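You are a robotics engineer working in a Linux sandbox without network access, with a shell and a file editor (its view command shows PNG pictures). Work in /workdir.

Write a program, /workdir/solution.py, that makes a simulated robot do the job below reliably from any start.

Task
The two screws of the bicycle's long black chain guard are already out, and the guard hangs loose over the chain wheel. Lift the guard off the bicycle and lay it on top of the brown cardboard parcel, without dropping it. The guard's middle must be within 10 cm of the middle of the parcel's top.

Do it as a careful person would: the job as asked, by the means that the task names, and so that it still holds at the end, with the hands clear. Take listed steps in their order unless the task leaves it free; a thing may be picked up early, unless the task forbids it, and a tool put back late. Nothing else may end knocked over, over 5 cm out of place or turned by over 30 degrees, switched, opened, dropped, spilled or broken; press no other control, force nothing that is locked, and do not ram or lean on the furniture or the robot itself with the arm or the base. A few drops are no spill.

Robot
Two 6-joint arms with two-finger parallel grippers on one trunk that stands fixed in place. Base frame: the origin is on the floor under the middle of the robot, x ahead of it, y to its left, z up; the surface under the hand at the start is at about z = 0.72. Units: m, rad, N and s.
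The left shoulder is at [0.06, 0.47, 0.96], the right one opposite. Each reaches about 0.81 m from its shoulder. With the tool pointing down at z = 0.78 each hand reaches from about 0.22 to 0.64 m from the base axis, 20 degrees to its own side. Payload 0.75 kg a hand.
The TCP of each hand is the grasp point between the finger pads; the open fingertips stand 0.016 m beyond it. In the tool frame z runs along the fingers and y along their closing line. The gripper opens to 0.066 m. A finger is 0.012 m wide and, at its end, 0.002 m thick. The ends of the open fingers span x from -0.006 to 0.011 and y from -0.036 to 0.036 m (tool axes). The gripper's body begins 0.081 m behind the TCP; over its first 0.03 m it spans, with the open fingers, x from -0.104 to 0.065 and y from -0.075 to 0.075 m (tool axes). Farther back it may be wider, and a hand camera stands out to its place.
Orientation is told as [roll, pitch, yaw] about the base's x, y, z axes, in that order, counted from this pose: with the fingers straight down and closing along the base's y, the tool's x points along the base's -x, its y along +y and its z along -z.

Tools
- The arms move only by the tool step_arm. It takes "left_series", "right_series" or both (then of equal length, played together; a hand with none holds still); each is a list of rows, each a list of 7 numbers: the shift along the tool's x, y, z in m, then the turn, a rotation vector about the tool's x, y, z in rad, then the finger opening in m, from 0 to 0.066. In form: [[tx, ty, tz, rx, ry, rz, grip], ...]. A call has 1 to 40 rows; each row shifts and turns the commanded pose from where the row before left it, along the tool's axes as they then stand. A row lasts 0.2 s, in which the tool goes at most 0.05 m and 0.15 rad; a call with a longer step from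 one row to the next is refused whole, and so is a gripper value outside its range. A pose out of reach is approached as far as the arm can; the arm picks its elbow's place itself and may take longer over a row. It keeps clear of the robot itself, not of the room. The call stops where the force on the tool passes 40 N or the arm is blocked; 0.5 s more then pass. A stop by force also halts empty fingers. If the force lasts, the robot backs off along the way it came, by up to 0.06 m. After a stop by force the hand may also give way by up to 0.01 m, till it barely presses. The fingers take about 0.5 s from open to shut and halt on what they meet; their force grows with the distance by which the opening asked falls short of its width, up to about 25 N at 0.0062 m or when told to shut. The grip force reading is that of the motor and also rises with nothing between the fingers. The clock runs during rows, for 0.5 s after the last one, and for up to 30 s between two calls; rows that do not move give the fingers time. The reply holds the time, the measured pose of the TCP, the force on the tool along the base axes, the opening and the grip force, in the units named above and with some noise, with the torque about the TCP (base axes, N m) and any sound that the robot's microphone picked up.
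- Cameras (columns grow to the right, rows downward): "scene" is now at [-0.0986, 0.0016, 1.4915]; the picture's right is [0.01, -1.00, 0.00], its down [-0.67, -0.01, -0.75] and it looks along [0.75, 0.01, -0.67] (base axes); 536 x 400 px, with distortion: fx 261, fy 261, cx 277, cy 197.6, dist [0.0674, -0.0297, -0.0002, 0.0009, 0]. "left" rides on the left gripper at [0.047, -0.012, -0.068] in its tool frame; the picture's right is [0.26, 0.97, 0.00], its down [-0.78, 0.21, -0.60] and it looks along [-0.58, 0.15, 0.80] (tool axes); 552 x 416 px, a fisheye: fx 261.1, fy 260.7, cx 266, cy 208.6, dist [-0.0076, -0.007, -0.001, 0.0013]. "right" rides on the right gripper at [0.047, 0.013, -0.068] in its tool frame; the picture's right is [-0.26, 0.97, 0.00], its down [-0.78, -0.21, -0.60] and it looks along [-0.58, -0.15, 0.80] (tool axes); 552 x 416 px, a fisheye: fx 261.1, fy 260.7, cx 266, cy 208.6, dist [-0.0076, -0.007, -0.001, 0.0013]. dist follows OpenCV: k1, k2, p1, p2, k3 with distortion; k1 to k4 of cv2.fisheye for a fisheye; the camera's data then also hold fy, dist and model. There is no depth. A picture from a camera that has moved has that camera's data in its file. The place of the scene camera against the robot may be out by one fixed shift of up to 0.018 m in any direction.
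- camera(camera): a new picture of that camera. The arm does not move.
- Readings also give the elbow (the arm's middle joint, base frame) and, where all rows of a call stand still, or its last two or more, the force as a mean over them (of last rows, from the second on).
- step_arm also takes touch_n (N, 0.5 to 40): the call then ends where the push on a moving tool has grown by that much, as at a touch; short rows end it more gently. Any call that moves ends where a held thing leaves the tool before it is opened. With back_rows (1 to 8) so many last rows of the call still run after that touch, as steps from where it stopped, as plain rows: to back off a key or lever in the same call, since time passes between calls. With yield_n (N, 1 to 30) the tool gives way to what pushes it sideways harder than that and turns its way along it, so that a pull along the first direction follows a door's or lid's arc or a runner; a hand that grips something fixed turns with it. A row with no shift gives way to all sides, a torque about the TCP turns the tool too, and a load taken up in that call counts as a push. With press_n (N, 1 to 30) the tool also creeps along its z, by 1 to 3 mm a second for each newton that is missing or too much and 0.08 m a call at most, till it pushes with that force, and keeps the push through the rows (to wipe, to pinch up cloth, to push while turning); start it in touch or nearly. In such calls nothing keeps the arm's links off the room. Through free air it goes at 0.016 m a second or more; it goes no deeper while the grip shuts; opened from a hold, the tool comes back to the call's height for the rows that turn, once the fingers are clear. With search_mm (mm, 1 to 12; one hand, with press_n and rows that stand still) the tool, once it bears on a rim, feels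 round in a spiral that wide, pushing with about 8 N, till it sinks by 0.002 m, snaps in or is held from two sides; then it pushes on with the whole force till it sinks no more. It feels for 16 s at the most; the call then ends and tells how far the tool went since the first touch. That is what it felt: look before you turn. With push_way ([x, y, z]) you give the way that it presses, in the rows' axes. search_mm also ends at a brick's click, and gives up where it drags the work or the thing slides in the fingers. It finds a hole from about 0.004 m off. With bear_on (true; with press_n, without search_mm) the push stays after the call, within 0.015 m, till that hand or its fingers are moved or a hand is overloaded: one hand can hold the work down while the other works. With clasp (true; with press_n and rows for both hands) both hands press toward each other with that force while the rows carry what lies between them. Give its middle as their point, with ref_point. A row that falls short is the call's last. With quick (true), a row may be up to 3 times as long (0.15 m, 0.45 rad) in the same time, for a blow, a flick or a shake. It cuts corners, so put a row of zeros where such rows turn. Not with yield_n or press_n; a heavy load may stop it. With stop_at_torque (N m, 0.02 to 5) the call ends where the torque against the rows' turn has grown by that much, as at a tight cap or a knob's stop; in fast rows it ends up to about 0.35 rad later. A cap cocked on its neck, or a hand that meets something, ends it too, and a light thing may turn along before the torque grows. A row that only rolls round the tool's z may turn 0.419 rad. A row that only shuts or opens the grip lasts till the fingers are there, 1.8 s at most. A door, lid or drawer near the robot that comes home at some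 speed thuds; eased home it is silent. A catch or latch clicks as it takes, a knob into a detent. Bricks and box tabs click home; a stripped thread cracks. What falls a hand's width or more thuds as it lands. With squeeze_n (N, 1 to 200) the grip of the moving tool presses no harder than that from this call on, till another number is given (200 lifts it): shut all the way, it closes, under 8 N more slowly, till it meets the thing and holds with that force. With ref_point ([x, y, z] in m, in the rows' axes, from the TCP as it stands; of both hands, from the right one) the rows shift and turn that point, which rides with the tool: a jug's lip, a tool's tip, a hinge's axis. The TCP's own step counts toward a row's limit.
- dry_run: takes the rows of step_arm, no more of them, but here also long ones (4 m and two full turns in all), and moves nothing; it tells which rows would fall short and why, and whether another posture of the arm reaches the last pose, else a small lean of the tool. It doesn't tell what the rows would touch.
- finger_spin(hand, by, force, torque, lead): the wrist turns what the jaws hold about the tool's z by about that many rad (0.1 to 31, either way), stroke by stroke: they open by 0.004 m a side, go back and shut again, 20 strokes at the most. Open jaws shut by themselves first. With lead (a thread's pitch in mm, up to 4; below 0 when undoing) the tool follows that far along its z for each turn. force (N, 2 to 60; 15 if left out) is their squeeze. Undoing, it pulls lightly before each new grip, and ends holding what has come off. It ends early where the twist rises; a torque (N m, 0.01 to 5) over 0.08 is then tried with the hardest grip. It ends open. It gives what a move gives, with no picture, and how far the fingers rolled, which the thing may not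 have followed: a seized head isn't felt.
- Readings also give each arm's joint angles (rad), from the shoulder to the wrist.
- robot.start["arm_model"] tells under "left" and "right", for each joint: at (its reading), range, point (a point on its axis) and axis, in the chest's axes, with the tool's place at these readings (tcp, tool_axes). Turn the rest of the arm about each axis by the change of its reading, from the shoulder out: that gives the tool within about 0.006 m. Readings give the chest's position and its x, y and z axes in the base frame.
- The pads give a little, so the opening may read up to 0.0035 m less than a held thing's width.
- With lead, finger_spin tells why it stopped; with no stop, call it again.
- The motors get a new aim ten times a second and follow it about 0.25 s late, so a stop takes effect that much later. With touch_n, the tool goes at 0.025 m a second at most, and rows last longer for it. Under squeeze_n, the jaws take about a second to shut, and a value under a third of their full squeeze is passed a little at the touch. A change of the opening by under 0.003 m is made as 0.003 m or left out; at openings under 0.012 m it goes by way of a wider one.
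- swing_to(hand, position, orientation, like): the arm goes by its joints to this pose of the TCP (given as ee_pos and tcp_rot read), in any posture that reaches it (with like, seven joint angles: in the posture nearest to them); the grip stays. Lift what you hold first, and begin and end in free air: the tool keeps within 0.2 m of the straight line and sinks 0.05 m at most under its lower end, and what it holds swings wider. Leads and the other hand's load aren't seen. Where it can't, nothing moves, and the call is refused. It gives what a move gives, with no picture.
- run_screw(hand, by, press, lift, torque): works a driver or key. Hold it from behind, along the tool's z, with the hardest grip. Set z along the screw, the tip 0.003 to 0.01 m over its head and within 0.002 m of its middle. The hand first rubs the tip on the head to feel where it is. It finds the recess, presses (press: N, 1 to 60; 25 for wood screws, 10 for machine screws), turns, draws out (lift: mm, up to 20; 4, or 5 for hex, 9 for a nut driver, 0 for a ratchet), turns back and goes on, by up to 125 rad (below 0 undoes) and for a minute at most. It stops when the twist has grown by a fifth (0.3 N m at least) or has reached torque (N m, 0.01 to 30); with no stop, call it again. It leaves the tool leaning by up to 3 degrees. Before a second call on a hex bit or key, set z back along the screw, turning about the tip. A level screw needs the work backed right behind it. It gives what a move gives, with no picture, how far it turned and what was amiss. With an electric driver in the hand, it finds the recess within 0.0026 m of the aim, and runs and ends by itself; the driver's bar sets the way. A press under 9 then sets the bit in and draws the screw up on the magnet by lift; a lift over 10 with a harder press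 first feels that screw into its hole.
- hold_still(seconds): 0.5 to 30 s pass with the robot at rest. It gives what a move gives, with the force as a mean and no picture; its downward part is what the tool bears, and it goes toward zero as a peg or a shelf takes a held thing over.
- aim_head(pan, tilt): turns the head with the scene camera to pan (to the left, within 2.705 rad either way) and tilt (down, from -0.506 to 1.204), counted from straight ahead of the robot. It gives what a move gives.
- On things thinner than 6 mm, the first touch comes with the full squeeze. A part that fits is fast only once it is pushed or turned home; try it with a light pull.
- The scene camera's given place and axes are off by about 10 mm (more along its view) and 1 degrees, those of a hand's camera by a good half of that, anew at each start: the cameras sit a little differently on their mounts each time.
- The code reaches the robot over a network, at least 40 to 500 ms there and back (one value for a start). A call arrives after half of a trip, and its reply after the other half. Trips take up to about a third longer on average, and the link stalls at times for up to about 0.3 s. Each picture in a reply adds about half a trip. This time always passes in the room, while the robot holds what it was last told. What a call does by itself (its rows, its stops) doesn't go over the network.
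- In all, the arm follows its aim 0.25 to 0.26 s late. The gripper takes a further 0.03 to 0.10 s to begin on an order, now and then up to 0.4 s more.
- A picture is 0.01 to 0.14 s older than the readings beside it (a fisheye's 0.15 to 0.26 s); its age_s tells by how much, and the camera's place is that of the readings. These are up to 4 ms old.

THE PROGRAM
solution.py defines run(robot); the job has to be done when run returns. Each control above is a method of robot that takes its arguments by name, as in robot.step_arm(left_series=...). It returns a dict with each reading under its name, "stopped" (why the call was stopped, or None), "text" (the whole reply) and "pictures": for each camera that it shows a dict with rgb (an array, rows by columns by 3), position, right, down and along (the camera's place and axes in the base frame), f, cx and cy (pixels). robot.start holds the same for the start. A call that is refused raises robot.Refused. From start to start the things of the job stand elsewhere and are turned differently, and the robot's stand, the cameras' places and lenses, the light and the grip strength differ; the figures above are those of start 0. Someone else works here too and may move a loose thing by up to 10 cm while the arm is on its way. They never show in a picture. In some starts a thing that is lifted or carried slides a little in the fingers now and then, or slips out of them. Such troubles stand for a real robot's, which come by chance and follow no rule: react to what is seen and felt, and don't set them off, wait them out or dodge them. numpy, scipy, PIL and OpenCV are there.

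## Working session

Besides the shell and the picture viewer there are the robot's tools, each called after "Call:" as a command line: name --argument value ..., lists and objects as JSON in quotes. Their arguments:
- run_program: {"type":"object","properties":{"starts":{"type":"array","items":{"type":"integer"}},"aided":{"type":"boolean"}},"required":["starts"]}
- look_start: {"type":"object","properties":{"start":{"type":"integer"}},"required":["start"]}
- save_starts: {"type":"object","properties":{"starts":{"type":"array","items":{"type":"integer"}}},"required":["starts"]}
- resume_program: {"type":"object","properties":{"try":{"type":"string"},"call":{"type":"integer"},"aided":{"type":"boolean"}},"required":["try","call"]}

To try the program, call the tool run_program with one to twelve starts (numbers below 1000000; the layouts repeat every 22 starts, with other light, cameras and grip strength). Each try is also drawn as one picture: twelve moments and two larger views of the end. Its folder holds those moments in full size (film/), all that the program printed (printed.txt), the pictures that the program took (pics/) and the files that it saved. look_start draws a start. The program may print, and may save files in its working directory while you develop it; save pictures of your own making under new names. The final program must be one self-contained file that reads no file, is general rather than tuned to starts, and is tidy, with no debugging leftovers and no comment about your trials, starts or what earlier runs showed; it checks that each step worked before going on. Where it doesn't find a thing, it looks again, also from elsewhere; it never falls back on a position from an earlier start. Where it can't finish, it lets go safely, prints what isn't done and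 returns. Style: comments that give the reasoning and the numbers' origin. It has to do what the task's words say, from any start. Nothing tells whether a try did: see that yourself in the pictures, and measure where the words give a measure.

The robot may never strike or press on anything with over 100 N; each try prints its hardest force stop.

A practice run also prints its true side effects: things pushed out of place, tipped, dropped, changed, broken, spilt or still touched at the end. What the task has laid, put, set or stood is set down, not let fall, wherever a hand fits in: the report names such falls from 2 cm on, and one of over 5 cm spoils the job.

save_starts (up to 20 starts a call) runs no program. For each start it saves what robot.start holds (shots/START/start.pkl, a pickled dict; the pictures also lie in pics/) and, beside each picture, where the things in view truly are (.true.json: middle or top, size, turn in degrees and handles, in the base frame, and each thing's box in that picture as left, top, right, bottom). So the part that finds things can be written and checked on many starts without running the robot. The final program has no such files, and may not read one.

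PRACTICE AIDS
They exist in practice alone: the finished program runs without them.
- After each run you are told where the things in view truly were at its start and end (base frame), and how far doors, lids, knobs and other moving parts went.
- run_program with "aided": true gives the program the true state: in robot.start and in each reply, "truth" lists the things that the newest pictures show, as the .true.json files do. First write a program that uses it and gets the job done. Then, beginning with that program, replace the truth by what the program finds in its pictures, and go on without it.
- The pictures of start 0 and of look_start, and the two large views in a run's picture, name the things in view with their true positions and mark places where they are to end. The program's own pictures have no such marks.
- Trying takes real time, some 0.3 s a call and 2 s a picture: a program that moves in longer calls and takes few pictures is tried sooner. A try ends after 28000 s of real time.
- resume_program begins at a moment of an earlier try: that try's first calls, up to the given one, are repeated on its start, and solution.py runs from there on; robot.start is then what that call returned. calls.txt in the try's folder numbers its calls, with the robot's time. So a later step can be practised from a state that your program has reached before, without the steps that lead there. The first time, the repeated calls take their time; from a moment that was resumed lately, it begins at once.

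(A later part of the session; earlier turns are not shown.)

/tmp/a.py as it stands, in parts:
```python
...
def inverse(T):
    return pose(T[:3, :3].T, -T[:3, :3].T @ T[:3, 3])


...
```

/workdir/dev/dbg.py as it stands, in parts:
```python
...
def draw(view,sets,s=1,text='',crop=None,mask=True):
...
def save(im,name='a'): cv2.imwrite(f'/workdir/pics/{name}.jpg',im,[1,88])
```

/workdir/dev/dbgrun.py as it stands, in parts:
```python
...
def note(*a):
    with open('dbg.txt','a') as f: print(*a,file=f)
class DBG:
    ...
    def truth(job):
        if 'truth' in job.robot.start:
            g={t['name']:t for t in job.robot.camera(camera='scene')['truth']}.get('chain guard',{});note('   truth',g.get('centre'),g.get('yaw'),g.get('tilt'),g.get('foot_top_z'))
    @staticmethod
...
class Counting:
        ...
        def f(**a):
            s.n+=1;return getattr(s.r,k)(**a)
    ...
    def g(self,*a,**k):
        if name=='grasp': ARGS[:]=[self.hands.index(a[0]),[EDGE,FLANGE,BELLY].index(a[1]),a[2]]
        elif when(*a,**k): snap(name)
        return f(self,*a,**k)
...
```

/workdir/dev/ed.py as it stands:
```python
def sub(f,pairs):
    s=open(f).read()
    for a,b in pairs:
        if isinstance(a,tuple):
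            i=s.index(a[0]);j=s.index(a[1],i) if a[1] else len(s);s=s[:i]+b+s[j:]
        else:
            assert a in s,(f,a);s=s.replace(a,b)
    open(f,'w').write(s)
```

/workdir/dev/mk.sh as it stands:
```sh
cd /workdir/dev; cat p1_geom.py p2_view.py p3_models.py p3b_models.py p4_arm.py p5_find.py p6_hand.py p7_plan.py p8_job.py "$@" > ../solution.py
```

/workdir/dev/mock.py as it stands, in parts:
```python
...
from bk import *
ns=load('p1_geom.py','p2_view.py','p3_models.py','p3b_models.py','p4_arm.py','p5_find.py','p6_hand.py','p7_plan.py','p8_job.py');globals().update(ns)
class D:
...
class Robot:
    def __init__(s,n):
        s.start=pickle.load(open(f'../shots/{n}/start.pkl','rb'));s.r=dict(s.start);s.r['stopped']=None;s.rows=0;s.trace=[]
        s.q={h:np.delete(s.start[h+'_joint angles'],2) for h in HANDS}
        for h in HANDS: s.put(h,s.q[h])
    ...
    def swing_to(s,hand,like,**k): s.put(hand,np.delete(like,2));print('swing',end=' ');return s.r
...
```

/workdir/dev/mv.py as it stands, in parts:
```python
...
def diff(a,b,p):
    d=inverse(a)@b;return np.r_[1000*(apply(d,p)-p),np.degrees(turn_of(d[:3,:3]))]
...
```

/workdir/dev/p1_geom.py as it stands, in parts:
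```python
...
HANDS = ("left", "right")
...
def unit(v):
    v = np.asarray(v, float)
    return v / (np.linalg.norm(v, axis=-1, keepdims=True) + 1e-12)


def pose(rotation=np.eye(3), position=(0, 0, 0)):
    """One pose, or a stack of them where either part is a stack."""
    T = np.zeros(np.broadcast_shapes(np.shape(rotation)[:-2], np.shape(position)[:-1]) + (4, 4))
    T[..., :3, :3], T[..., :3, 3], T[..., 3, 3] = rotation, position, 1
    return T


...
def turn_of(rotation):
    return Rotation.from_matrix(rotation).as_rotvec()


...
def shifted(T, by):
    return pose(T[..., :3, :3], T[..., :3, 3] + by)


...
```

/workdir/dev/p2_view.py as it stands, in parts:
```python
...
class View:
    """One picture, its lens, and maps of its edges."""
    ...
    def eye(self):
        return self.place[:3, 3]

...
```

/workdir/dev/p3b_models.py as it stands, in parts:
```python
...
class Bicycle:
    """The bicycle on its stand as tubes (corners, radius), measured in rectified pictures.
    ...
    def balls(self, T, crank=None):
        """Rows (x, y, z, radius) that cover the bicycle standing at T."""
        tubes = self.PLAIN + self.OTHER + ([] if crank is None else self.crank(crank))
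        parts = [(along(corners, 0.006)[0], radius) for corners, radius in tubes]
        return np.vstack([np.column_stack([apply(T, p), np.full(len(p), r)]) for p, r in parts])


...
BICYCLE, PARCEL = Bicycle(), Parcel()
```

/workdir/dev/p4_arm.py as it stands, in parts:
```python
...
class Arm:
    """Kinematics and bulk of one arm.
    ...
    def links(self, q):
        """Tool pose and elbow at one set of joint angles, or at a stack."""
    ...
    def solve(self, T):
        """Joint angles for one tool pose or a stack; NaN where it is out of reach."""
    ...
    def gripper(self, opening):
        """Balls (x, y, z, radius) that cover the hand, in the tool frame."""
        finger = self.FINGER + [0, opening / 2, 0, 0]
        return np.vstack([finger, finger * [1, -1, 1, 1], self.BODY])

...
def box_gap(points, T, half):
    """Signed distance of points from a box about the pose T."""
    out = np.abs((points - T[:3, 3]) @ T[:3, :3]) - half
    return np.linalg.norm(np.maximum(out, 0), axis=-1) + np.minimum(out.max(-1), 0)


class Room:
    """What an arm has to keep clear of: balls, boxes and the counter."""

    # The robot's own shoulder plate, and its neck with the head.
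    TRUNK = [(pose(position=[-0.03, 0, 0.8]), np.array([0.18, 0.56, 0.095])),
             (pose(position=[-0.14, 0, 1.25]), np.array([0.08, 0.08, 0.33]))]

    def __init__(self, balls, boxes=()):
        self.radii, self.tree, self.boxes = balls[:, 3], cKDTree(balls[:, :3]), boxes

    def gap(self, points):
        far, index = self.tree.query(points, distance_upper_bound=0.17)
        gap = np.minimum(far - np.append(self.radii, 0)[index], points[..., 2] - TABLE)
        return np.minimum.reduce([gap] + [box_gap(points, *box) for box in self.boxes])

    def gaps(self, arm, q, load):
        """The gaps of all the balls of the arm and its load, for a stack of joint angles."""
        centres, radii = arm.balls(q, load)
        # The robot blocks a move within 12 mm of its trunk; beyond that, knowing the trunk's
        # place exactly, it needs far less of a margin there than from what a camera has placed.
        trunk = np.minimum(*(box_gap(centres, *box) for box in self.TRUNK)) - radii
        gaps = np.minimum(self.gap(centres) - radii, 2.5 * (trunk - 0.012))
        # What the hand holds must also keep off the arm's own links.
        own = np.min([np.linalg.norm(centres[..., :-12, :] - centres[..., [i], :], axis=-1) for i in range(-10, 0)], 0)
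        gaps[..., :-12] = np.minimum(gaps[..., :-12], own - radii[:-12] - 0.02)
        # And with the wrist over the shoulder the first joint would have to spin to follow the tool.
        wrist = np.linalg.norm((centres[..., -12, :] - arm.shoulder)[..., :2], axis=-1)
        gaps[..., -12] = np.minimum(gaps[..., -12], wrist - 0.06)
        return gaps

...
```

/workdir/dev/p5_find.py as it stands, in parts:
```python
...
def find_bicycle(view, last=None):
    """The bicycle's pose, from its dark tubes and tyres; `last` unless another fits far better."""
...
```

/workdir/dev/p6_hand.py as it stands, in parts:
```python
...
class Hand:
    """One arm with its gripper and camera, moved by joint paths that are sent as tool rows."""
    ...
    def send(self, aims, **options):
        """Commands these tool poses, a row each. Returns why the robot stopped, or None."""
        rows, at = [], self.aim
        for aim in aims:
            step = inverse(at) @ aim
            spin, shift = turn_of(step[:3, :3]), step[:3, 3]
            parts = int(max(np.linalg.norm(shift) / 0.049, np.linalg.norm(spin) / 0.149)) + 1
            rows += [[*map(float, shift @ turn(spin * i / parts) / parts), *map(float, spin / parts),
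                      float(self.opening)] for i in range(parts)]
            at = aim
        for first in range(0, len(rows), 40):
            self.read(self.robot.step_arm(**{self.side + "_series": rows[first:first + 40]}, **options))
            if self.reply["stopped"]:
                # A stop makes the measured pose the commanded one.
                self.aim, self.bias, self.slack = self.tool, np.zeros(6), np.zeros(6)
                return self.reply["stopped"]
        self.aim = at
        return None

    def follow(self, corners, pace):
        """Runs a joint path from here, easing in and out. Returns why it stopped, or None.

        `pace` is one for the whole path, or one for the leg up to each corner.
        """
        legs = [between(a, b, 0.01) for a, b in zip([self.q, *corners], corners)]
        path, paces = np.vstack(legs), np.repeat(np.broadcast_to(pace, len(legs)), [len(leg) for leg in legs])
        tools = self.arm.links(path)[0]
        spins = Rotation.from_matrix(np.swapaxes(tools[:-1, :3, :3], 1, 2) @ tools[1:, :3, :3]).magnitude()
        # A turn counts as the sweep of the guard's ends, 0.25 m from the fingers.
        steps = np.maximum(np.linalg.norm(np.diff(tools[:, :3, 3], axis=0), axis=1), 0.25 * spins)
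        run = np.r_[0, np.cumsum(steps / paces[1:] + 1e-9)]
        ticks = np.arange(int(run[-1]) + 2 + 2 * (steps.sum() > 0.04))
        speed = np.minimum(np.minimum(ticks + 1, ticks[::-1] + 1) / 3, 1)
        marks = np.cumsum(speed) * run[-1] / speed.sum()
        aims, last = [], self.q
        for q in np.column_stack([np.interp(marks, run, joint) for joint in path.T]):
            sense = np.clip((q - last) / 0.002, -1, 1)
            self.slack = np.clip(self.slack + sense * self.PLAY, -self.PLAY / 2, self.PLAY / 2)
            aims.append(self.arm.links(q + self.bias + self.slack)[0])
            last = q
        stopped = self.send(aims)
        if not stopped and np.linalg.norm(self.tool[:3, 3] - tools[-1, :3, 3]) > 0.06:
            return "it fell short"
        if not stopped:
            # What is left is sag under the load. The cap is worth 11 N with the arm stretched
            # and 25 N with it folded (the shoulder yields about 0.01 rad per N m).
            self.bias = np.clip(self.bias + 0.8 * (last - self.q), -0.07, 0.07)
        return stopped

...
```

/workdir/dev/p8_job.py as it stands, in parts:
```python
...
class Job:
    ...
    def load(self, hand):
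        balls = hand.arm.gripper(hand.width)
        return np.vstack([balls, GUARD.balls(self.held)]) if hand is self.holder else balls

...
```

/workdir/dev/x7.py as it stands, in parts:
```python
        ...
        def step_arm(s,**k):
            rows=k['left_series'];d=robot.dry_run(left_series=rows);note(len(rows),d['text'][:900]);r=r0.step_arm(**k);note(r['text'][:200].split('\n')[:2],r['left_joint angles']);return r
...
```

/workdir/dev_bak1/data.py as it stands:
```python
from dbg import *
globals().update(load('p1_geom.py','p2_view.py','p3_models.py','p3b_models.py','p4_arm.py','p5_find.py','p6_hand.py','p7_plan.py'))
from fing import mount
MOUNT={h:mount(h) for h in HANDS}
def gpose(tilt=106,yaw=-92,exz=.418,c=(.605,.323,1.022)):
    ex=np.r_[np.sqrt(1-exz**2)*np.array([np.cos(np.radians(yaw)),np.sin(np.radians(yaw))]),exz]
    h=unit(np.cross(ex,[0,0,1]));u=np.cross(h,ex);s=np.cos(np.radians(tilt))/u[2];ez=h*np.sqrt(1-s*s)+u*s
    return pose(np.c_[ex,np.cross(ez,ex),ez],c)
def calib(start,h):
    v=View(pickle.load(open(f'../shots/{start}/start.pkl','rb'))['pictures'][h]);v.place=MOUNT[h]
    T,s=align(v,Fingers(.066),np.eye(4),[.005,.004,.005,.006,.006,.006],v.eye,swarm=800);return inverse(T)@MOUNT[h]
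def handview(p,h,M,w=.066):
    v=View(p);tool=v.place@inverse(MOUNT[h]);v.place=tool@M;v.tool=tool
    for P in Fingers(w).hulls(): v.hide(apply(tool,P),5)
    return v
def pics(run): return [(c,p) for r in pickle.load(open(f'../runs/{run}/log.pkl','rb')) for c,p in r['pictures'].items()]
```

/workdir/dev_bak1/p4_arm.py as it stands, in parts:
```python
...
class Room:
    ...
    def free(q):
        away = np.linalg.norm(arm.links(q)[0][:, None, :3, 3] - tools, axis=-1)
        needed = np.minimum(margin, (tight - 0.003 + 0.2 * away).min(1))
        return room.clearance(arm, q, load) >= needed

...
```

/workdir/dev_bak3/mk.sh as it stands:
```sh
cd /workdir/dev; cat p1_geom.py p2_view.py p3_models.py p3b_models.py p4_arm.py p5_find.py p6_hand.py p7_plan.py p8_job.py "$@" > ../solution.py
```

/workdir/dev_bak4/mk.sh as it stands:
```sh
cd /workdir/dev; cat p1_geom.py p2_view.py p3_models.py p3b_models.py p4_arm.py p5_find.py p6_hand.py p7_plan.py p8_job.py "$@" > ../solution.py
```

Call:
run_program --starts '[557]' --aided true

```text
start 557: the program ran to its end; ended at 19 s after 7 calls; force stops 0; side effects: none; picture: runs/078_start557/film.png
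truly, at the start (base frame, m): chain guard middle [0.624, 0.162, 1.022], turned -47.0 degrees; parcel middle [0.685, -0.166, 0.795], turned -137.0 degrees; bicycle stand middle [0.411, 0.453, 0.887], turned to -0.0 degrees (shut 0.0, open 72.0); brown rag middle [0.467, 0.345, 0.735], its own corners [[0.486, 0.395, 0.721], [0.418, 0.438, 0.72], [0.439, 0.34, 0.721], [0.545, 0.351, 0.722]], 25% lying open; short screw middle [0.585, 0.376, 0.724], turned -15.0 degrees; stand catch middle [0.317, 0.432, 1.092], turned to -0.0 degrees (shut 0.0, open 90.0); pliers handle middle [0.637, 0.335, 0.729], turned to -0.0 degrees (shut -13.0, open 22.0); combination pliers middle [0.651, 0.36, 0.728], turned -45.0 degrees; rear sprocket middle [0.366, 0.433, 1.112], turned to -2.3 degrees (shut 0.0, open 360.0); rear wheel middle [0.399, 0.466, 1.112], turned to 0.0 degrees (shut 0.0, open 360.0); right pedal middle [0.552, 0.102, 0.942], turned to 0.0 degrees (shut 0.0, open 360.0)
truly, at the end (base frame, m): chain guard middle [0.624, 0.162, 1.022], turned -47.0 degrees; parcel middle [0.685, -0.166, 0.795], turned -137.0 degrees; bicycle stand middle [0.411, 0.453, 0.887], turned to -0.0 degrees (shut 0.0, open 72.0); brown rag middle [0.467, 0.345, 0.735], its own corners [[0.486, 0.395, 0.721], [0.418, 0.438, 0.72], [0.439, 0.34, 0.721], [0.545, 0.351, 0.722]], 25% lying open; stand catch middle [0.317, 0.432, 1.092], turned to -0.0 degrees (shut 0.0, open 90.0); rear sprocket middle [0.366, 0.433, 1.112], turned to -2.3 degrees (shut 0.0, open 360.0); rear wheel middle [0.399, 0.466, 1.112], turned to 0.0 degrees (shut 0.0, open 360.0); right pedal middle [0.552, 0.102, 0.942], turned to 0.0 degrees (shut 0.0, open 360.0); short screw middle [0.585, 0.376, 0.724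], turned -15.0 degrees; rear guard bracket middle [0.539, 0.238, 1.11], turned to 0.0 degrees (shut 0.0, open 0.0); pliers handle middle [0.637, 0.335, 0.729], turned to -0.0 degrees (shut -13.0, open 22.0); combination pliers middle [0.651, 0.36, 0.728], turned -45.0 degrees
truly, parts that move: bicycle stand turns from 0 (shut) to 72 (open) degrees: -0 at the start, -0 to -0 on the way, -0 at the end; stand catch turns from 0 (shut) to 90 (open) degrees: -0 at the start, -0 to -0 on the way, -0 at the end; pliers handle turns from -13 (shut) to 22 (open) degrees: -0 at the start, -0 to -0 on the way, -0 at the end; rear sprocket turns from 0 (shut) to 360 (open) degrees: -2.3 at the start, -2.3 to -2.3 on the way, -2.3 at the end; rear wheel turns from 0 (shut) to 360 (open) degrees: 0 at the start, 0 to 0 on the way, 0 at the end; right pedal turns from 0 (shut) to 360 (open) degrees: 0 at the start, 0 to 0 on the way, 0 at the end; rear guard bracket turns from 0 (shut) to 0 (open) degrees: 0 at the start, 0 to 0 on the way, 0 at the end
```

```bash
cd /workdir/dev; d=$(ls -d ../runs/07*start557 | tail -1); cat $d/dbg.txt | cut -c1-1000; python - $d <<'E'
from data import *
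import sys
q,way,p=pickle.load(open(sys.argv[1]+'/way.pkl','rb'));a=Arm('left');c,r=a.balls(way,a.gripper(.066));tr=np.minimum(*(box_gap(c,*b) for b in Room.TRUNK))-r
for i in range(0,len(way),4): print(i,np.round(way[i],2),np.round(a.links(way[i])[0][:3,3],3),f'trunk {1000*tr[i].min():.0f}@{tr[i].argmin()}',np.round(c[i,tr[i].argmin()],3))
E
```

```text
[0] survey [ 638  162 1035] [ 712 -172] s2.00 z-0.29 cr221
pick left E 24 [6.2 6.7 8.7]
4 every row is in reach
['t: 6.1', 'left_ee_pos: [0.2898, 0.4123, 0.758]'] [0.248, 0.241, 0.0, 2.525, -0.007, 0.387, 0.251]
40 every row is in reach
['t: 17.5', 'left_ee_pos: [0.2438, 0.2868, 0.8527]'] [0.403, -0.101, 0.0, 2.597, 0.887, 0.672, 1.108]
1 every row is in reach
['t: 18.5', 'left_ee_pos: [0.2453, 0.2825, 0.855]'] [0.407, -0.099, 0.0, 2.592, 0.916, 0.675, 1.117]
0 [ 0.23  0.23  2.55 -0.03  0.4   0.26] [0.278 0.421 0.757] trunk 59@20 [0.231 0.419 0.836]
4 [ 0.21  0.19  2.65 -0.04  0.38  0.32] [0.247 0.434 0.758] trunk 31@20 [0.203 0.428 0.838]
8 [0.23 0.17 2.67 0.07 0.36 0.41] [0.242 0.423 0.76 ] trunk 26@20 [0.198 0.412 0.84 ]
12 [0.24 0.15 2.68 0.18 0.35 0.44] [0.24  0.413 0.763] trunk 25@20 [0.197 0.399 0.843]
16 [0.27 0.13 2.69 0.27 0.37 0.49] [0.238 0.401 0.767] trunk 25@20 [0.197 0.385 0.848]
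20 [0.29 0.1  2.67 0.31 0.41 0.58] [0.237 0.392 0.774] trunk 28@20 [0.2   0.373 0.856]
24 [0.32 0.08 2.67 0.31 0.45 0.69] [0.234 0.385 0.78 ] trunk 28@20 [0.2   0.364 0.862]
28 [0.35 0.05 2.67 0.32 0.47 0.8 ] [0.233 0.377 0.786] trunk 28@14 [0.201 0.43  0.872]
32 [0.38 0.01 2.66 0.35 0.47 0.9 ] [0.238 0.367 0.794] trunk 27@14 [0.2   0.418 0.879]
36 [ 0.4  -0.03  2.64  0.39  0.49  1.  ] [0.243 0.353 0.806] trunk 26@14 [0.199 0.402 0.888]
40 [ 0.39 -0.06  2.65  0.49  0.5   0.95] [0.246 0.344 0.814] trunk 26@14 [0.199 0.396 0.893]
44 [ 0.37 -0.09  2.64  0.58  0.54  0.9 ] [0.247 0.336 0.823] trunk 25@14 [0.198 0.391 0.9  ]
48 [ 0.37 -0.11  2.62  0.68  0.61  0.98] [0.246 0.32  0.838] trunk 26@14 [0.196 0.375 0.913]
52 [ 0.39 -0.12  2.61  0.78  0.65  1.06] [0.245 0.303 0.848] trunk 29@4 [0.199 0.342 0.897]
56 [ 0.4  -0.11  2.59  0.89  0.67  1.11] [0.247 0.286 0.856] trunk 31@4 [0.199 0.323 0.906]
```

```bash
cd /workdir/dev; cat > x8.py <<'E'
def run(robot):
    print(robot.start['text'])
E
sh mk.sh dbgrun.py x8.py; ls ../runs/075_start557; python - <<'E'
from data import *
a=Arm('left')
for q in ([0.14,0.24,2.59,0.44,0.67,0.16],[0.22,0.12,2.61,0.27,0.67,0.48],[0.74,-0.24,2.48,-0.48,1.9,0.73],[.71,-.24,2.55,-.49,1.96,.79]):
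    c,r=a.balls(np.array(q),a.gripper(.066));tr=np.minimum(*(box_gap(c,*b) for b in Room.TRUNK))-r;print(np.round(1000*tr.min()),tr.argmin(),c[tr.argmin()].round(3),(c[:,2]-r).min().round(3))
E
```

```text
calls.txt
dbg.txt
film
film.png
log.pkl
pics
printed.txt
solution.py
24.0 20 [0.196 0.394 0.858] 0.751
23.0 20 [0.195 0.387 0.872] 0.768
54.0 7 [0.162 0.453 0.96 ] 0.948
53.0 8 [0.149 0.456 0.965] 0.948
```

Call:
resume_program --try "runs/075_start557" --call 3

```text
start 557: the program ran to its end; ended at 15 s after 0 calls; force stops 0; side effects: none; picture: runs/079_start557/film.png
truly, at the start (base frame, m): chain guard middle [0.624, 0.162, 1.022], turned -47.0 degrees; parcel middle [0.685, -0.166, 0.795], turned -137.0 degrees; bicycle stand middle [0.411, 0.453, 0.887], turned to -0.0 degrees (shut 0.0, open 72.0); brown rag middle [0.467, 0.345, 0.735], its own corners [[0.486, 0.395, 0.721], [0.418, 0.438, 0.72], [0.439, 0.34, 0.721], [0.545, 0.351, 0.722]], 25% lying open; short screw middle [0.585, 0.376, 0.724], turned -15.0 degrees; stand catch middle [0.317, 0.432, 1.092], turned to -0.0 degrees (shut 0.0, open 90.0); pliers handle middle [0.637, 0.335, 0.729], turned to -0.0 degrees (shut -13.0, open 22.0); combination pliers middle [0.651, 0.36, 0.728], turned -45.0 degrees; rear sprocket middle [0.366, 0.433, 1.112], turned to -2.3 degrees (shut 0.0, open 360.0); rear wheel middle [0.399, 0.466, 1.112], turned to 0.0 degrees (shut 0.0, open 360.0); right pedal middle [0.552, 0.102, 0.942], turned to 0.0 degrees (shut 0.0, open 360.0)
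truly, at the end (base frame, m): chain guard middle [0.624, 0.162, 1.022], turned -47.0 degrees; parcel middle [0.685, -0.166, 0.795], turned -137.0 degrees; bicycle stand middle [0.411, 0.453, 0.887], turned to -0.0 degrees (shut 0.0, open 72.0); brown rag middle [0.467, 0.345, 0.735], its own corners [[0.486, 0.395, 0.721], [0.418, 0.438, 0.72], [0.439, 0.34, 0.721], [0.545, 0.351, 0.722]], 25% lying open; stand catch middle [0.317, 0.432, 1.092], turned to -0.0 degrees (shut 0.0, open 90.0); short screw middle [0.585, 0.376, 0.724], turned -15.0 degrees; rear sprocket middle [0.366, 0.433, 1.112], turned to -2.3 degrees (shut 0.0, open 360.0); rear wheel middle [0.399, 0.466, 1.112], turned to 0.0 degrees (shut 0.0, open 360.0); pliers handle middle [0.637, 0.335, 0.729], turned to -0.0 degrees (shut -13.0, open 22.0); combination pliers middle [0.651, 0.36, 0.728], turned -45.0 degrees
truly, parts that move: bicycle stand turns from 0 (shut) to 72 (open) degrees: -0 at the start, -0 to -0 on the way, -0 at the end; stand catch turns from 0 (shut) to 90 (open) degrees: -0 at the start, -0 to -0 on the way, -0 at the end; pliers handle turns from -13 (shut) to 22 (open) degrees: -0 at the start, -0 to -0 on the way, -0 at the end; rear sprocket turns from 0 (shut) to 360 (open) degrees: -2.3 at the start, -2.3 to -2.3 on the way, -2.3 at the end; rear wheel turns from 0 (shut) to 360 (open) degrees: 0 at the start, 0 to 0 on the way, 0 at the end; right pedal turns from 0 (shut) to 360 (open) degrees: 0 at the start, 0 to 0 on the way, 0 at the end
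t: 14.6
left_ee_pos: [0.2128, 0.3955, 0.7677]
left_tcp_rot: [-0.073, 0.407, 0.405]
left_contact_force: [3.3, -1.9, 3.5]
left_ft_torque: [0.16, -0.39, -0.03]
left_grip_width: 0.066
left_finger_force: 0.0
left_joint angles: [0.136, 0.244, 0.0, 2.59, 0.442, 0.672, 0.157]
left_elbow: [0.1891, 0.452, 1.237]
left hand out of reach, approached as far as the arm can: row 24 (row 24: the arm would meet the robot's body; short by 0.006 m and 0.052 rad)
right_ee_pos: [0.3004, -0.4696, 1.1586]
right_tcp_rot: [0.002, 0.007, 0.0]
right_contact_force: [-2.9, -0.1, -2.6]
right_ft_torque: [-0.06, -0.1, -0.04]
right_grip_width: 0.066
right_finger_force: 0.0
right_joint angles: [0.0, -0.337, 0.0, 1.583, 0.002, 1.902, 0.0]
right_elbow: [0.0169, -0.47, 1.2628]
left joints allow a turn about the tool's z of: [0.873, 0.0]
chest position: [0.0001, -0.0001, 0.96]
chest axes: [[1.0, 0.0, 0.0], [0.0, 1.0, 0.0], [0.0, 0.0, 1.0]]
head pan, tilt: [0.079, 0.77]
```

```bash
cd /workdir/dev; cat > x8.py <<'E'
import re
def run(robot):
    out=[];rng=np.random.default_rng(1)
    for side in HANDS:
        h=Hand(robot,side);a=h.arm;load=a.gripper(.066)
        def tr(q):
            c,r=a.balls(q,load);return np.minimum(*(box_gap(c,*b) for b in Room.TRUNK))-r
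        Q=rng.uniform([-1.2,-.8,1.2,-2.9,.3,-2.9],[1.8,1.1,2.9,2.9,2.05,2.9],(120000,6));g=tr(Q).min(1);Q=Q[(g>.045)&(g<.055)];n=0
        for q in Q:
            if a.links(q)[0][2,3]<.72: continue
            line=np.linspace(h.q,q,15)[1:]
            if tr(line).min()<.044: continue
            T=a.links(q)[0];k=tr(q).argmin();c=a.balls(q,load)[0][k];f=lambda p:min(box_gap(p,*b) for b in Room.TRUNK)
            d=-unit([f(c+1e-4*e)-f(c) for e in np.eye(3)]);Ts=shifted(T,np.outer(np.arange(1,27)*.0025,d));qs=a.solve(Ts)
            if np.isnan(qs).any() or np.abs(np.diff(qs,axis=0)).max()>.1: continue
            rows=[];at=h.tool
            for aim in [*a.links(line)[0],*Ts]:
                s=inverse(at)@aim;rows.append([*map(float,s[:3,3]),*map(float,turn_of(s[:3,:3])),.066]);at=aim
            try: t=robot.dry_run(**{side+'_series':rows})['text']
            except robot.Refused as e: continue
            out.append((side,np.vstack([line,qs]),t));n+=1
            if n>=220: break
    pickle.dump(out,open('probe.pkl','wb'))
E
sh mk.sh dbgrun.py x8.py
```

```text
(no output)
```

Call:
run_program --starts '[3]' --aided true

```text
start 3: the program ran to its end; ended at 167 s after 440 calls; force stops 0; side effects: none; picture: runs/080_start3/film.png
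truly, at the start (base frame, m): chain guard middle [0.705, 0.223, 1.022], turned -92.0 degrees; parcel middle [0.534, -0.097, 0.795], turned 102.0 degrees; stand catch middle [0.68, 0.631, 1.092], turned to -0.0 degrees (shut 0.0, open 90.0); rear guard bracket middle [0.699, 0.337, 1.11], turned to 0.0 degrees (shut 0.0, open 0.0); front wheel middle [0.722, -0.521, 1.063], turned to -0.6 degrees (shut 0.0, open 360.0); rear sprocket middle [0.715, 0.597, 1.112], turned to -2.3 degrees (shut 0.0, open 360.0); right pedal middle [0.612, 0.232, 0.942], turned to 0.0 degrees (shut 0.0, open 360.0)
truly, at the end (base frame, m): chain guard middle [0.705, 0.223, 1.022], turned -92.0 degrees; parcel middle [0.534, -0.097, 0.795], turned 102.0 degrees; stand catch middle [0.68, 0.631, 1.092], turned to -0.0 degrees (shut 0.0, open 90.0); rear guard bracket middle [0.699, 0.337, 1.11], turned to 0.0 degrees (shut 0.0, open 0.0); front wheel middle [0.722, -0.521, 1.063], turned to -0.6 degrees (shut 0.0, open 360.0); rear sprocket middle [0.715, 0.597, 1.112], turned to -2.3 degrees (shut 0.0, open 360.0); right pedal middle [0.612, 0.232, 0.942], turned to 0.0 degrees (shut 0.0, open 360.0)
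truly, parts that move: stand catch turns from 0 (shut) to 90 (open) degrees: -0 at the start, -0 to -0 on the way, -0 at the end; rear guard bracket turns from 0 (shut) to 0 (open) degrees: 0 at the start, 0 to 0 on the way, 0 at the end; front wheel turns from 0 (shut) to 360 (open) degrees: -0.6 at the start, -0.6 to -0.6 on the way, -0.6 at the end; rear sprocket turns from 0 (shut) to 360 (open) degrees: -2.3 at the start, -2.3 to -2.3 on the way, -2.3 at the end; right pedal turns from 0 (shut) to 360 (open) degrees: 0 at the start, 0 to 0 on the way, 0 at the end
```

```bash
cd /workdir/dev; cat > pr.py <<'E'
from data import *
import re,glob
P=pickle.load(open(sorted(glob.glob('../runs/*/probe.pkl'))[-1],'rb'));print(len(P));print(P[0][2][:300])
R={}
for side,qs,t in P:
    a=Arm(side);m=re.search(r'row (\d+): the arm would meet',t)
    if not m: R.setdefault('none',[]).append(0);continue
    q=qs[int(m[1])-1];c,r=a.balls(q,a.gripper(.066));g=np.array([box_gap(c,*b)-r for b in Room.TRUNK]);b,k=np.unravel_index(g.argmin(),g.shape)
    face=np.argmax(np.abs(c[k]-Room.TRUNK[b][0][:3,3])-Room.TRUNK[b][1])
    R.setdefault((int(b),int(face),int(k)),[]).append(int(1000*g.min()))
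for k in sorted(R,key=str): print(k,len(R[k]),np.percentile(R[k],[0,50,90,100]).astype(int))
E
python pr.py
```

```text
440
every row is in reach
(0, 0, 0) 6 [-8  9 17 21]
(0, 0, 10) 10 [-5 19 23 23]
(0, 0, 14) 8 [-8  9 21 24]
(0, 0, 16) 2 [ 5 12 18 20]
(0, 0, 17) 13 [-17  -1   5  24]
(0, 0, 19) 24 [-15   5  24  49]
(0, 0, 20) 8 [-4  6 17 21]
(0, 0, 21) 1 [-3 -3 -3 -3]
(0, 0, 22) 2 [-1  1  2  3]
(0, 0, 23) 1 [2 2 2 2]
(0, 0, 24) 1 [10 10 10 10]
(0, 0, 3) 1 [18 18 18 18]
(0, 0, 5) 7 [ 0 14 19 19]
(0, 0, 8) 2 [14 22 28 30]
(0, 1, 0) 1 [39 39 39 39]
(0, 1, 10) 2 [-9 -1  4  6]
(0, 1, 14) 1 [10 10 10 10]
(0, 1, 17) 3 [-6  7 13 15]
(0, 1, 19) 5 [-18  29  36  37]
(0, 1, 20) 4 [ 4 28 30 30]
(0, 1, 5) 1 [-11 -11 -11 -11]
(0, 1, 8) 1 [6 6 6 6]
(0, 2, 0) 9 [-3 18 71 75]
(0, 2, 10) 2 [-8  5 16 19]
(0, 2, 14) 4 [-4 41 58 62]
(0, 2, 16) 1 [11 11 11 11]
(0, 2, 17) 3 [-12  -8  24  32]
(0, 2, 19) 19 [-11   1  46  49]
(0, 2, 2) 1 [63 63 63 63]
(0, 2, 20) 2 [11 28 42 46]
(0, 2, 3) 1 [54 54 54 54]
(0, 2, 5) 7 [-3 51 54 56]
(0, 2, 6) 1 [2 2 2 2]
(0, 2, 8) 1 [45 45 45 45]
(0, 2, 9) 1 [47 47 47 47]
none 284 [0 0 0 0]
```

```bash
cd /workdir/dev; cat > pr.py <<'E'
from data import *
import re,glob,collections
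P=pickle.load(open(sorted(glob.glob('../runs/*/probe.pkl'))[-1],'rb'))
print(collections.Counter(re.sub(r'[\d.,-]+','#',t)[:100] for _,_,t in P).most_common(6))
im=np.full((560,1300,3),255,np.uint8)
for side,qs,t in P:
    a=Arm(side);m=re.search(r'row (\d+): the arm would meet',t)
    if not m and 'every row' not in t: continue
    q=qs[int(m[1])-1] if m else qs[-1];c,r=a.balls(q,a.gripper(.066));g=box_gap(c,*Room.TRUNK[0])-r;k=g.argmin()
    if not m and box_gap(c,*Room.TRUNK[1]).min()<.05: continue
    n=-unit([box_gap(c[k]+1e-4*e,*Room.TRUNK[0])-g[k]-r[k] for e in np.eye(3)]);p=c[k]+r[k]*n
    col=(0,0,255) if m else (0,160,0)
    cv2.circle(im,(int(20+abs(p[1])*1000),int(300-p[0]*1000)),3,col,-1)
    cv2.circle(im,(int(1000+p[0]*1000),int(500-(p[2]-.6)*1000)),3,col,-1)
cv2.rectangle(im,(20,150),(580,510),(0,0,0));cv2.rectangle(im,(790,205),(1150,395),(0,0,0));cv2.circle(im,(490,240),4,(255,0,0));cv2.circle(im,(1060,140),4,(255,0,0))
save(im)
E
python pr.py
```

```text
[('every row is in reach', 284), ("right hand would fall short: row # # # # # # # # # (row #: the arm would meet the robot's body; shor", 10), ("left hand would fall short: row # (row #: the arm would meet the robot's body; short by # m and # ra", 9), ("left hand would fall short: row # # # # (row #: the arm would meet the robot's body; short by # m an", 6), ("left hand would fall short: row # # # # # # # # # (row #: the arm would meet the robot's body; short", 6), ("right hand would fall short: row # (row #: the arm would meet the robot's body; short by # m and # r", 6)]
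```

View /workdir/pics/a.jpg

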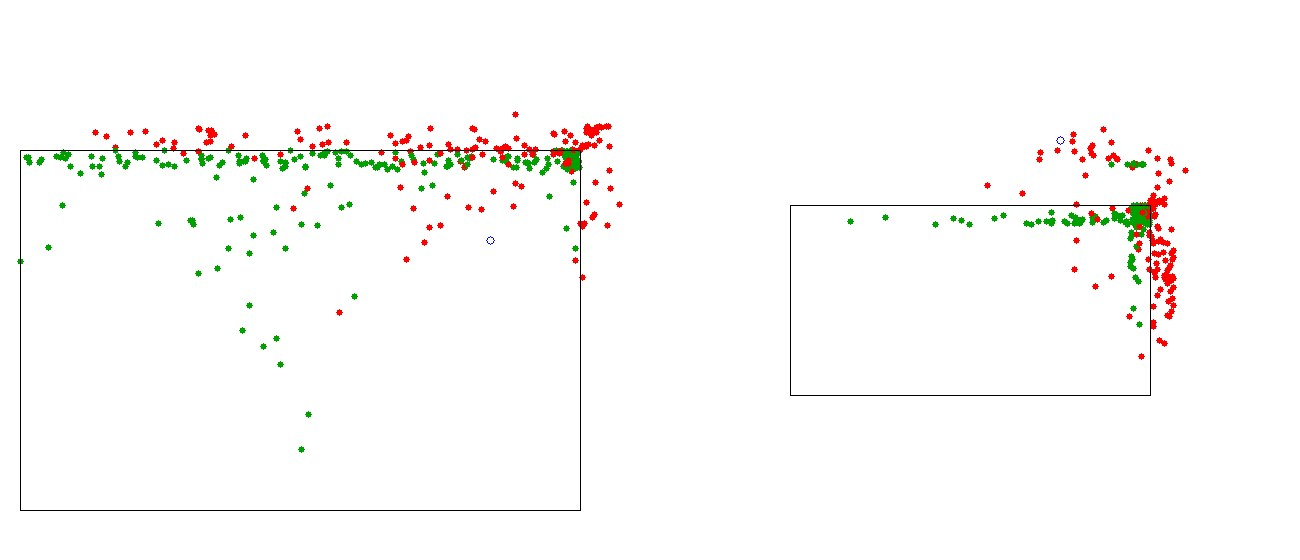

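```bash
cd /workdir/dev; cat > x8.py <<'E'
def run(robot):
    def go(d,n):
        r=robot.step_arm(left_series=[[-d[0],d[1],-d[2],0,0,0,.066]]*n)
        note(d,n,round(r['t'],1),np.round(r['left_ee_pos'],3),r['stopped'],[l[:170] for l in r['text'].split('\n') if 'reach' in l],[k for k in r if 'reach' in k or 'short' in k])
    go([0,0,0],1);go([0,.02,0],30);go([0,-.02,0],30)
    r=robot.swing_to(hand='left',position=[.3,.47,1.158],orientation=[0,0,0]);note(r['left_ee_pos'])
    go([0,-.02,0],10);go([-.02,0,0],10);go([0,0,-.02],20);go([0,0,.02],5);go([0,0,.02],5)
    d=robot.dry_run(left_series=[[0,0,.02,0,0,0,.066]]*20);note({k:str(v)[:200] for k,v in d.items() if k!='truth'})
E
sh mk.sh dbgrun.py x8.py
```

```text
(no output)
```

Call:
run_program --starts '[3]' --aided true

```text
start 3: the program ran to its end; ended at 29 s after 10 calls; force stops 0; side effects: none; picture: runs/081_start3/film.png
truly, at the start (base frame, m): chain guard middle [0.705, 0.223, 1.022], turned -92.0 degrees; parcel middle [0.534, -0.097, 0.795], turned 102.0 degrees; stand catch middle [0.68, 0.631, 1.092], turned to -0.0 degrees (shut 0.0, open 90.0); rear guard bracket middle [0.699, 0.337, 1.11], turned to 0.0 degrees (shut 0.0, open 0.0); front wheel middle [0.722, -0.521, 1.063], turned to -0.6 degrees (shut 0.0, open 360.0); rear sprocket middle [0.715, 0.597, 1.112], turned to -2.3 degrees (shut 0.0, open 360.0); right pedal middle [0.612, 0.232, 0.942], turned to 0.0 degrees (shut 0.0, open 360.0)
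truly, at the end (base frame, m): chain guard middle [0.705, 0.223, 1.022], turned -92.0 degrees; parcel middle [0.534, -0.097, 0.795], turned 102.0 degrees; front wheel middle [0.722, -0.521, 1.063], turned to -0.6 degrees (shut 0.0, open 360.0)
truly, parts that move: stand catch turns from 0 (shut) to 90 (open) degrees: -0 at the start, -0 to -0 on the way, -0 at the end; rear guard bracket turns from 0 (shut) to 0 (open) degrees: 0 at the start, 0 to 0 on the way, 0 at the end; front wheel turns from 0 (shut) to 360 (open) degrees: -0.6 at the start, -0.6 to -0.6 on the way, -0.6 at the end; rear sprocket turns from 0 (shut) to 360 (open) degrees: -2.3 at the start, -2.3 to -2.3 on the way, -2.3 at the end; right pedal turns from 0 (shut) to 360 (open) degrees: 0 at the start, 0 to 0 on the way, 0 at the end
```

```bash
cd /workdir/dev; cat $(ls -d ../runs/08*start3 | tail -1)/dbg.txt
```

```text
[0, 0, 0] 1 0.9 [0.3   0.47  1.158] None [] []
[0, 0.02, 0] 30 5.8 [0.302 0.854 1.157] None ['left hand out of reach, approached as far as the arm can: row 20 (row 20: joint 5 at its end (1 is at the shoulder); short by 0.016 m and 0.0 rad)'] ['left hand out of reach, approached as far as the arm can']
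[0, -0.02, 0] 30 12.7 [0.299 0.256 1.155] None [] []
[0.3059, 0.4689, 1.1519]
[0, -0.02, 0] 10 17.5 [0.298 0.274 1.154] None [] []
[-0.02, 0, 0] 10 20.3 [0.103 0.266 1.154] None [] []
[0, 0, -0.02] 20 24.3 [0.1   0.27  0.854] None ["left hand out of reach, approached as far as the arm can: row 16 (row 16: the arm would meet the robot's body; short by 0.015 m and 0.0 rad)"] ['left hand out of reach, approached as far as the arm can']
[0, 0, 0.02] 5 26.1 [0.099 0.274 0.945] None [] []
[0, 0, 0.02] 5 28.0 [0.1   0.271 1.043] None [] []
{'stopped': 'None', 'text': "left hand would fall short: row 11, 12, 13, 14, 15, 16, 17, 18, 19, 20 (row 11: the arm would meet the robot's body; short by 0.02 m and 0.0 rad; no clear posture reaches the last pose from here)", 'left hand would fall short': "row 11, 12, 13, 14, 15, 16, 17, 18, 19, 20 (row 11: the arm would meet the robot's body; short by 0.02 m and 0.0 rad; no clear posture reaches the last pose from here)", 'pictures': '{}'}
```

```bash
cd /workdir/dev; cat > pr.py <<'E'
from data import *
import re,glob
P=pickle.load(open(sorted(glob.glob('../runs/*/probe.pkl'))[-1],'rb'))
B,OK=[],[]
for side,qs,t in P:
    a=Arm(side);m=re.search(r'row (\d+): the arm would meet',t);i=int(m[1])-1 if m else len(qs)
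    f=lambda q:a.balls(q,a.gripper(.066))[0]*[1,-a.sign,1]
    if m: B.append(f(qs[i]))
    OK.append(f(qs[i-1]))
B,OK=np.array(B),np.array(OK);r=a.balls(qs[0],a.gripper(.066))[1]
def plate(c,x,y,z): return box_gap(c,pose(position=[x-.2,0,z-.1]),np.array([.2,y,.1]))-r
def sh(c,z,R): return (np.linalg.norm(c-[.06,.47,z],axis=-1)-r-R)[:,:-12]
def own(c): return (np.min([np.linalg.norm(c[:,:-12]-c[:,[i]],axis=-1) for i in range(-10,0)],0)-r[:-12]-.02)
for x,y,z,zs,R in [(.174,.585,.87,.93,.1),(.174,.585,.86,.93,.11),(.174,.59,.87,.95,.09),(.174,.59,.87,.92,.11),(.174,.59,.88,.92,.12)]:
    g=lambda c:np.stack([plate(c,x,y,z).min(1),sh(c,zs,R).min(1),own(c).min(1)]).min(0)
    print(x,y,z,zs,R,'blocked',np.percentile(1000*g(B),[10,50,90,95,98,100]).astype(int),'ok',np.percentile(1000*g(OK),[0,10,50]).astype(int))
G=g(B)
for i in np.argsort(-G)[:6]: k=plate(B[i],x,y,z).argmin();print(int(1000*G[i]),k,B[i,k].round(2),int(1000*plate(B[i],x,y,z).min()),int(1000*sh(B[i:i+1],zs,R).min()),int(1000*own(B[i:i+1]).min()))
E
python pr.py
```

```text
0.174 0.585 0.87 0.93 0.1 blocked [-41 -15  -2   2   4  14] ok [-73 -32  -4]
0.174 0.585 0.86 0.93 0.11 blocked [-50 -18  -2   2   7  14] ok [-83 -39  -4]
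0.174 0.59 0.87 0.95 0.09 blocked [-39 -14  -1   0   2   9] ok [-68 -30  -2]
0.174 0.59 0.87 0.92 0.11 blocked [-46 -19  -2  -1   0   9] ok [-79 -37  -7]
0.174 0.59 0.88 0.92 0.12 blocked [-56 -23  -3  -2   0   9] ok [-89 -45 -13]
9 0 [0.1  0.6  0.81] 9 45 63
0 20 [0.11 0.61 0.82] 0 6 63
0 10 [0.2  0.31 0.82] 0 59 63
0 20 [0.16 0.61 0.78] 0 65 63
0 19 [0.13 0.62 0.78] 0 62 63
-1 19 [0.2  0.61 0.84] -1 58 63
```

```bash
cd /workdir/dev; python - <<'E'
from ed import sub
sub('p4_arm.py',[(('''    # The robot's own shoulder plate''','''    def __init__(self, balls'''),'''    # The robot's shoulder plate, and its neck with the head, as far out as dry_run finds that it
    # refuses to go; round each shoulder it keeps 0.1 m free.
    TRUNK = [(pose(position=[-0.026, 0, 0.78]), np.array([0.2, 0.595, 0.09])),
             (pose(position=[-0.14, 0, 1.25]), np.array([0.092, 0.092, 0.342]))]

'''),
(('''        # The robot blocks a move within''','''        # What the hand holds must'''),'''        # Its own body is placed exactly, so that needs a third of the margin of what a camera placed.
        shoulder = np.linalg.norm(centres - arm.shoulder + 0.03 * Z, axis=-1) - 0.1
        shoulder[..., -12:] = np.inf
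        trunk = np.minimum.reduce([shoulder] + [box_gap(centres, *box) for box in self.TRUNK])
        gaps = np.minimum(self.gap(centres) - radii, 3 * (trunk - radii))
''')])
sub('p6_hand.py',[('''                return self.reply["stopped"]
''','''                return self.reply["stopped"]
            if "out of reach" in self.reply["text"]:
                # A row that falls short ends the call too, and the command stays where it got to.
                self.aim = self.arm.links(self.q + self.bias + self.slack)[0]
                return "it fell short"
'''),('''        if not stopped and np.linalg.norm(self.tool[:3, 3] - tools[-1, :3, 3]) > 0.06:
            return "it fell short"
''','')])
sub('mock.py',[("s.r['stopped']=None;","s.r['stopped']=None;s.r['text']='';")])
import json
for f in ('scene','left'):
  for t in json.load(open(f'../shots/557/pics/000_{f}.true.json'))['things'] if 0 else (lambda j:j if isinstance(j,list) else j[list(j)[0]])(json.load(open(f'../shots/557/pics/000_{f}.true.json'))):
    if any(k in t['name'] for k in ('catch','stand','sprock','rag','pli')): print({k:v for k,v in t.items() if k in('name','centre','size','yaw','foot_top_z')})
E
```

```text
Traceback (most recent call last):
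  File "<stdin>", line 26, in <module>
TypeError: 'float' object is not iterable
```

```bash
cd /workdir/dev; python - <<'E'
from data import *
p=pickle.load(open('../shots/557/start.pkl','rb'));v=View(p['pictures']['scene']);T=find_bicycle(v);B=BICYCLE.balls(T,Bicycle.PEDAL)
im=draw(v,[(B[:,:3],(0,255,0))],s=4,mask=False,crop=((130,180),240,200));save(im)
E
```

```text
(no output)
```

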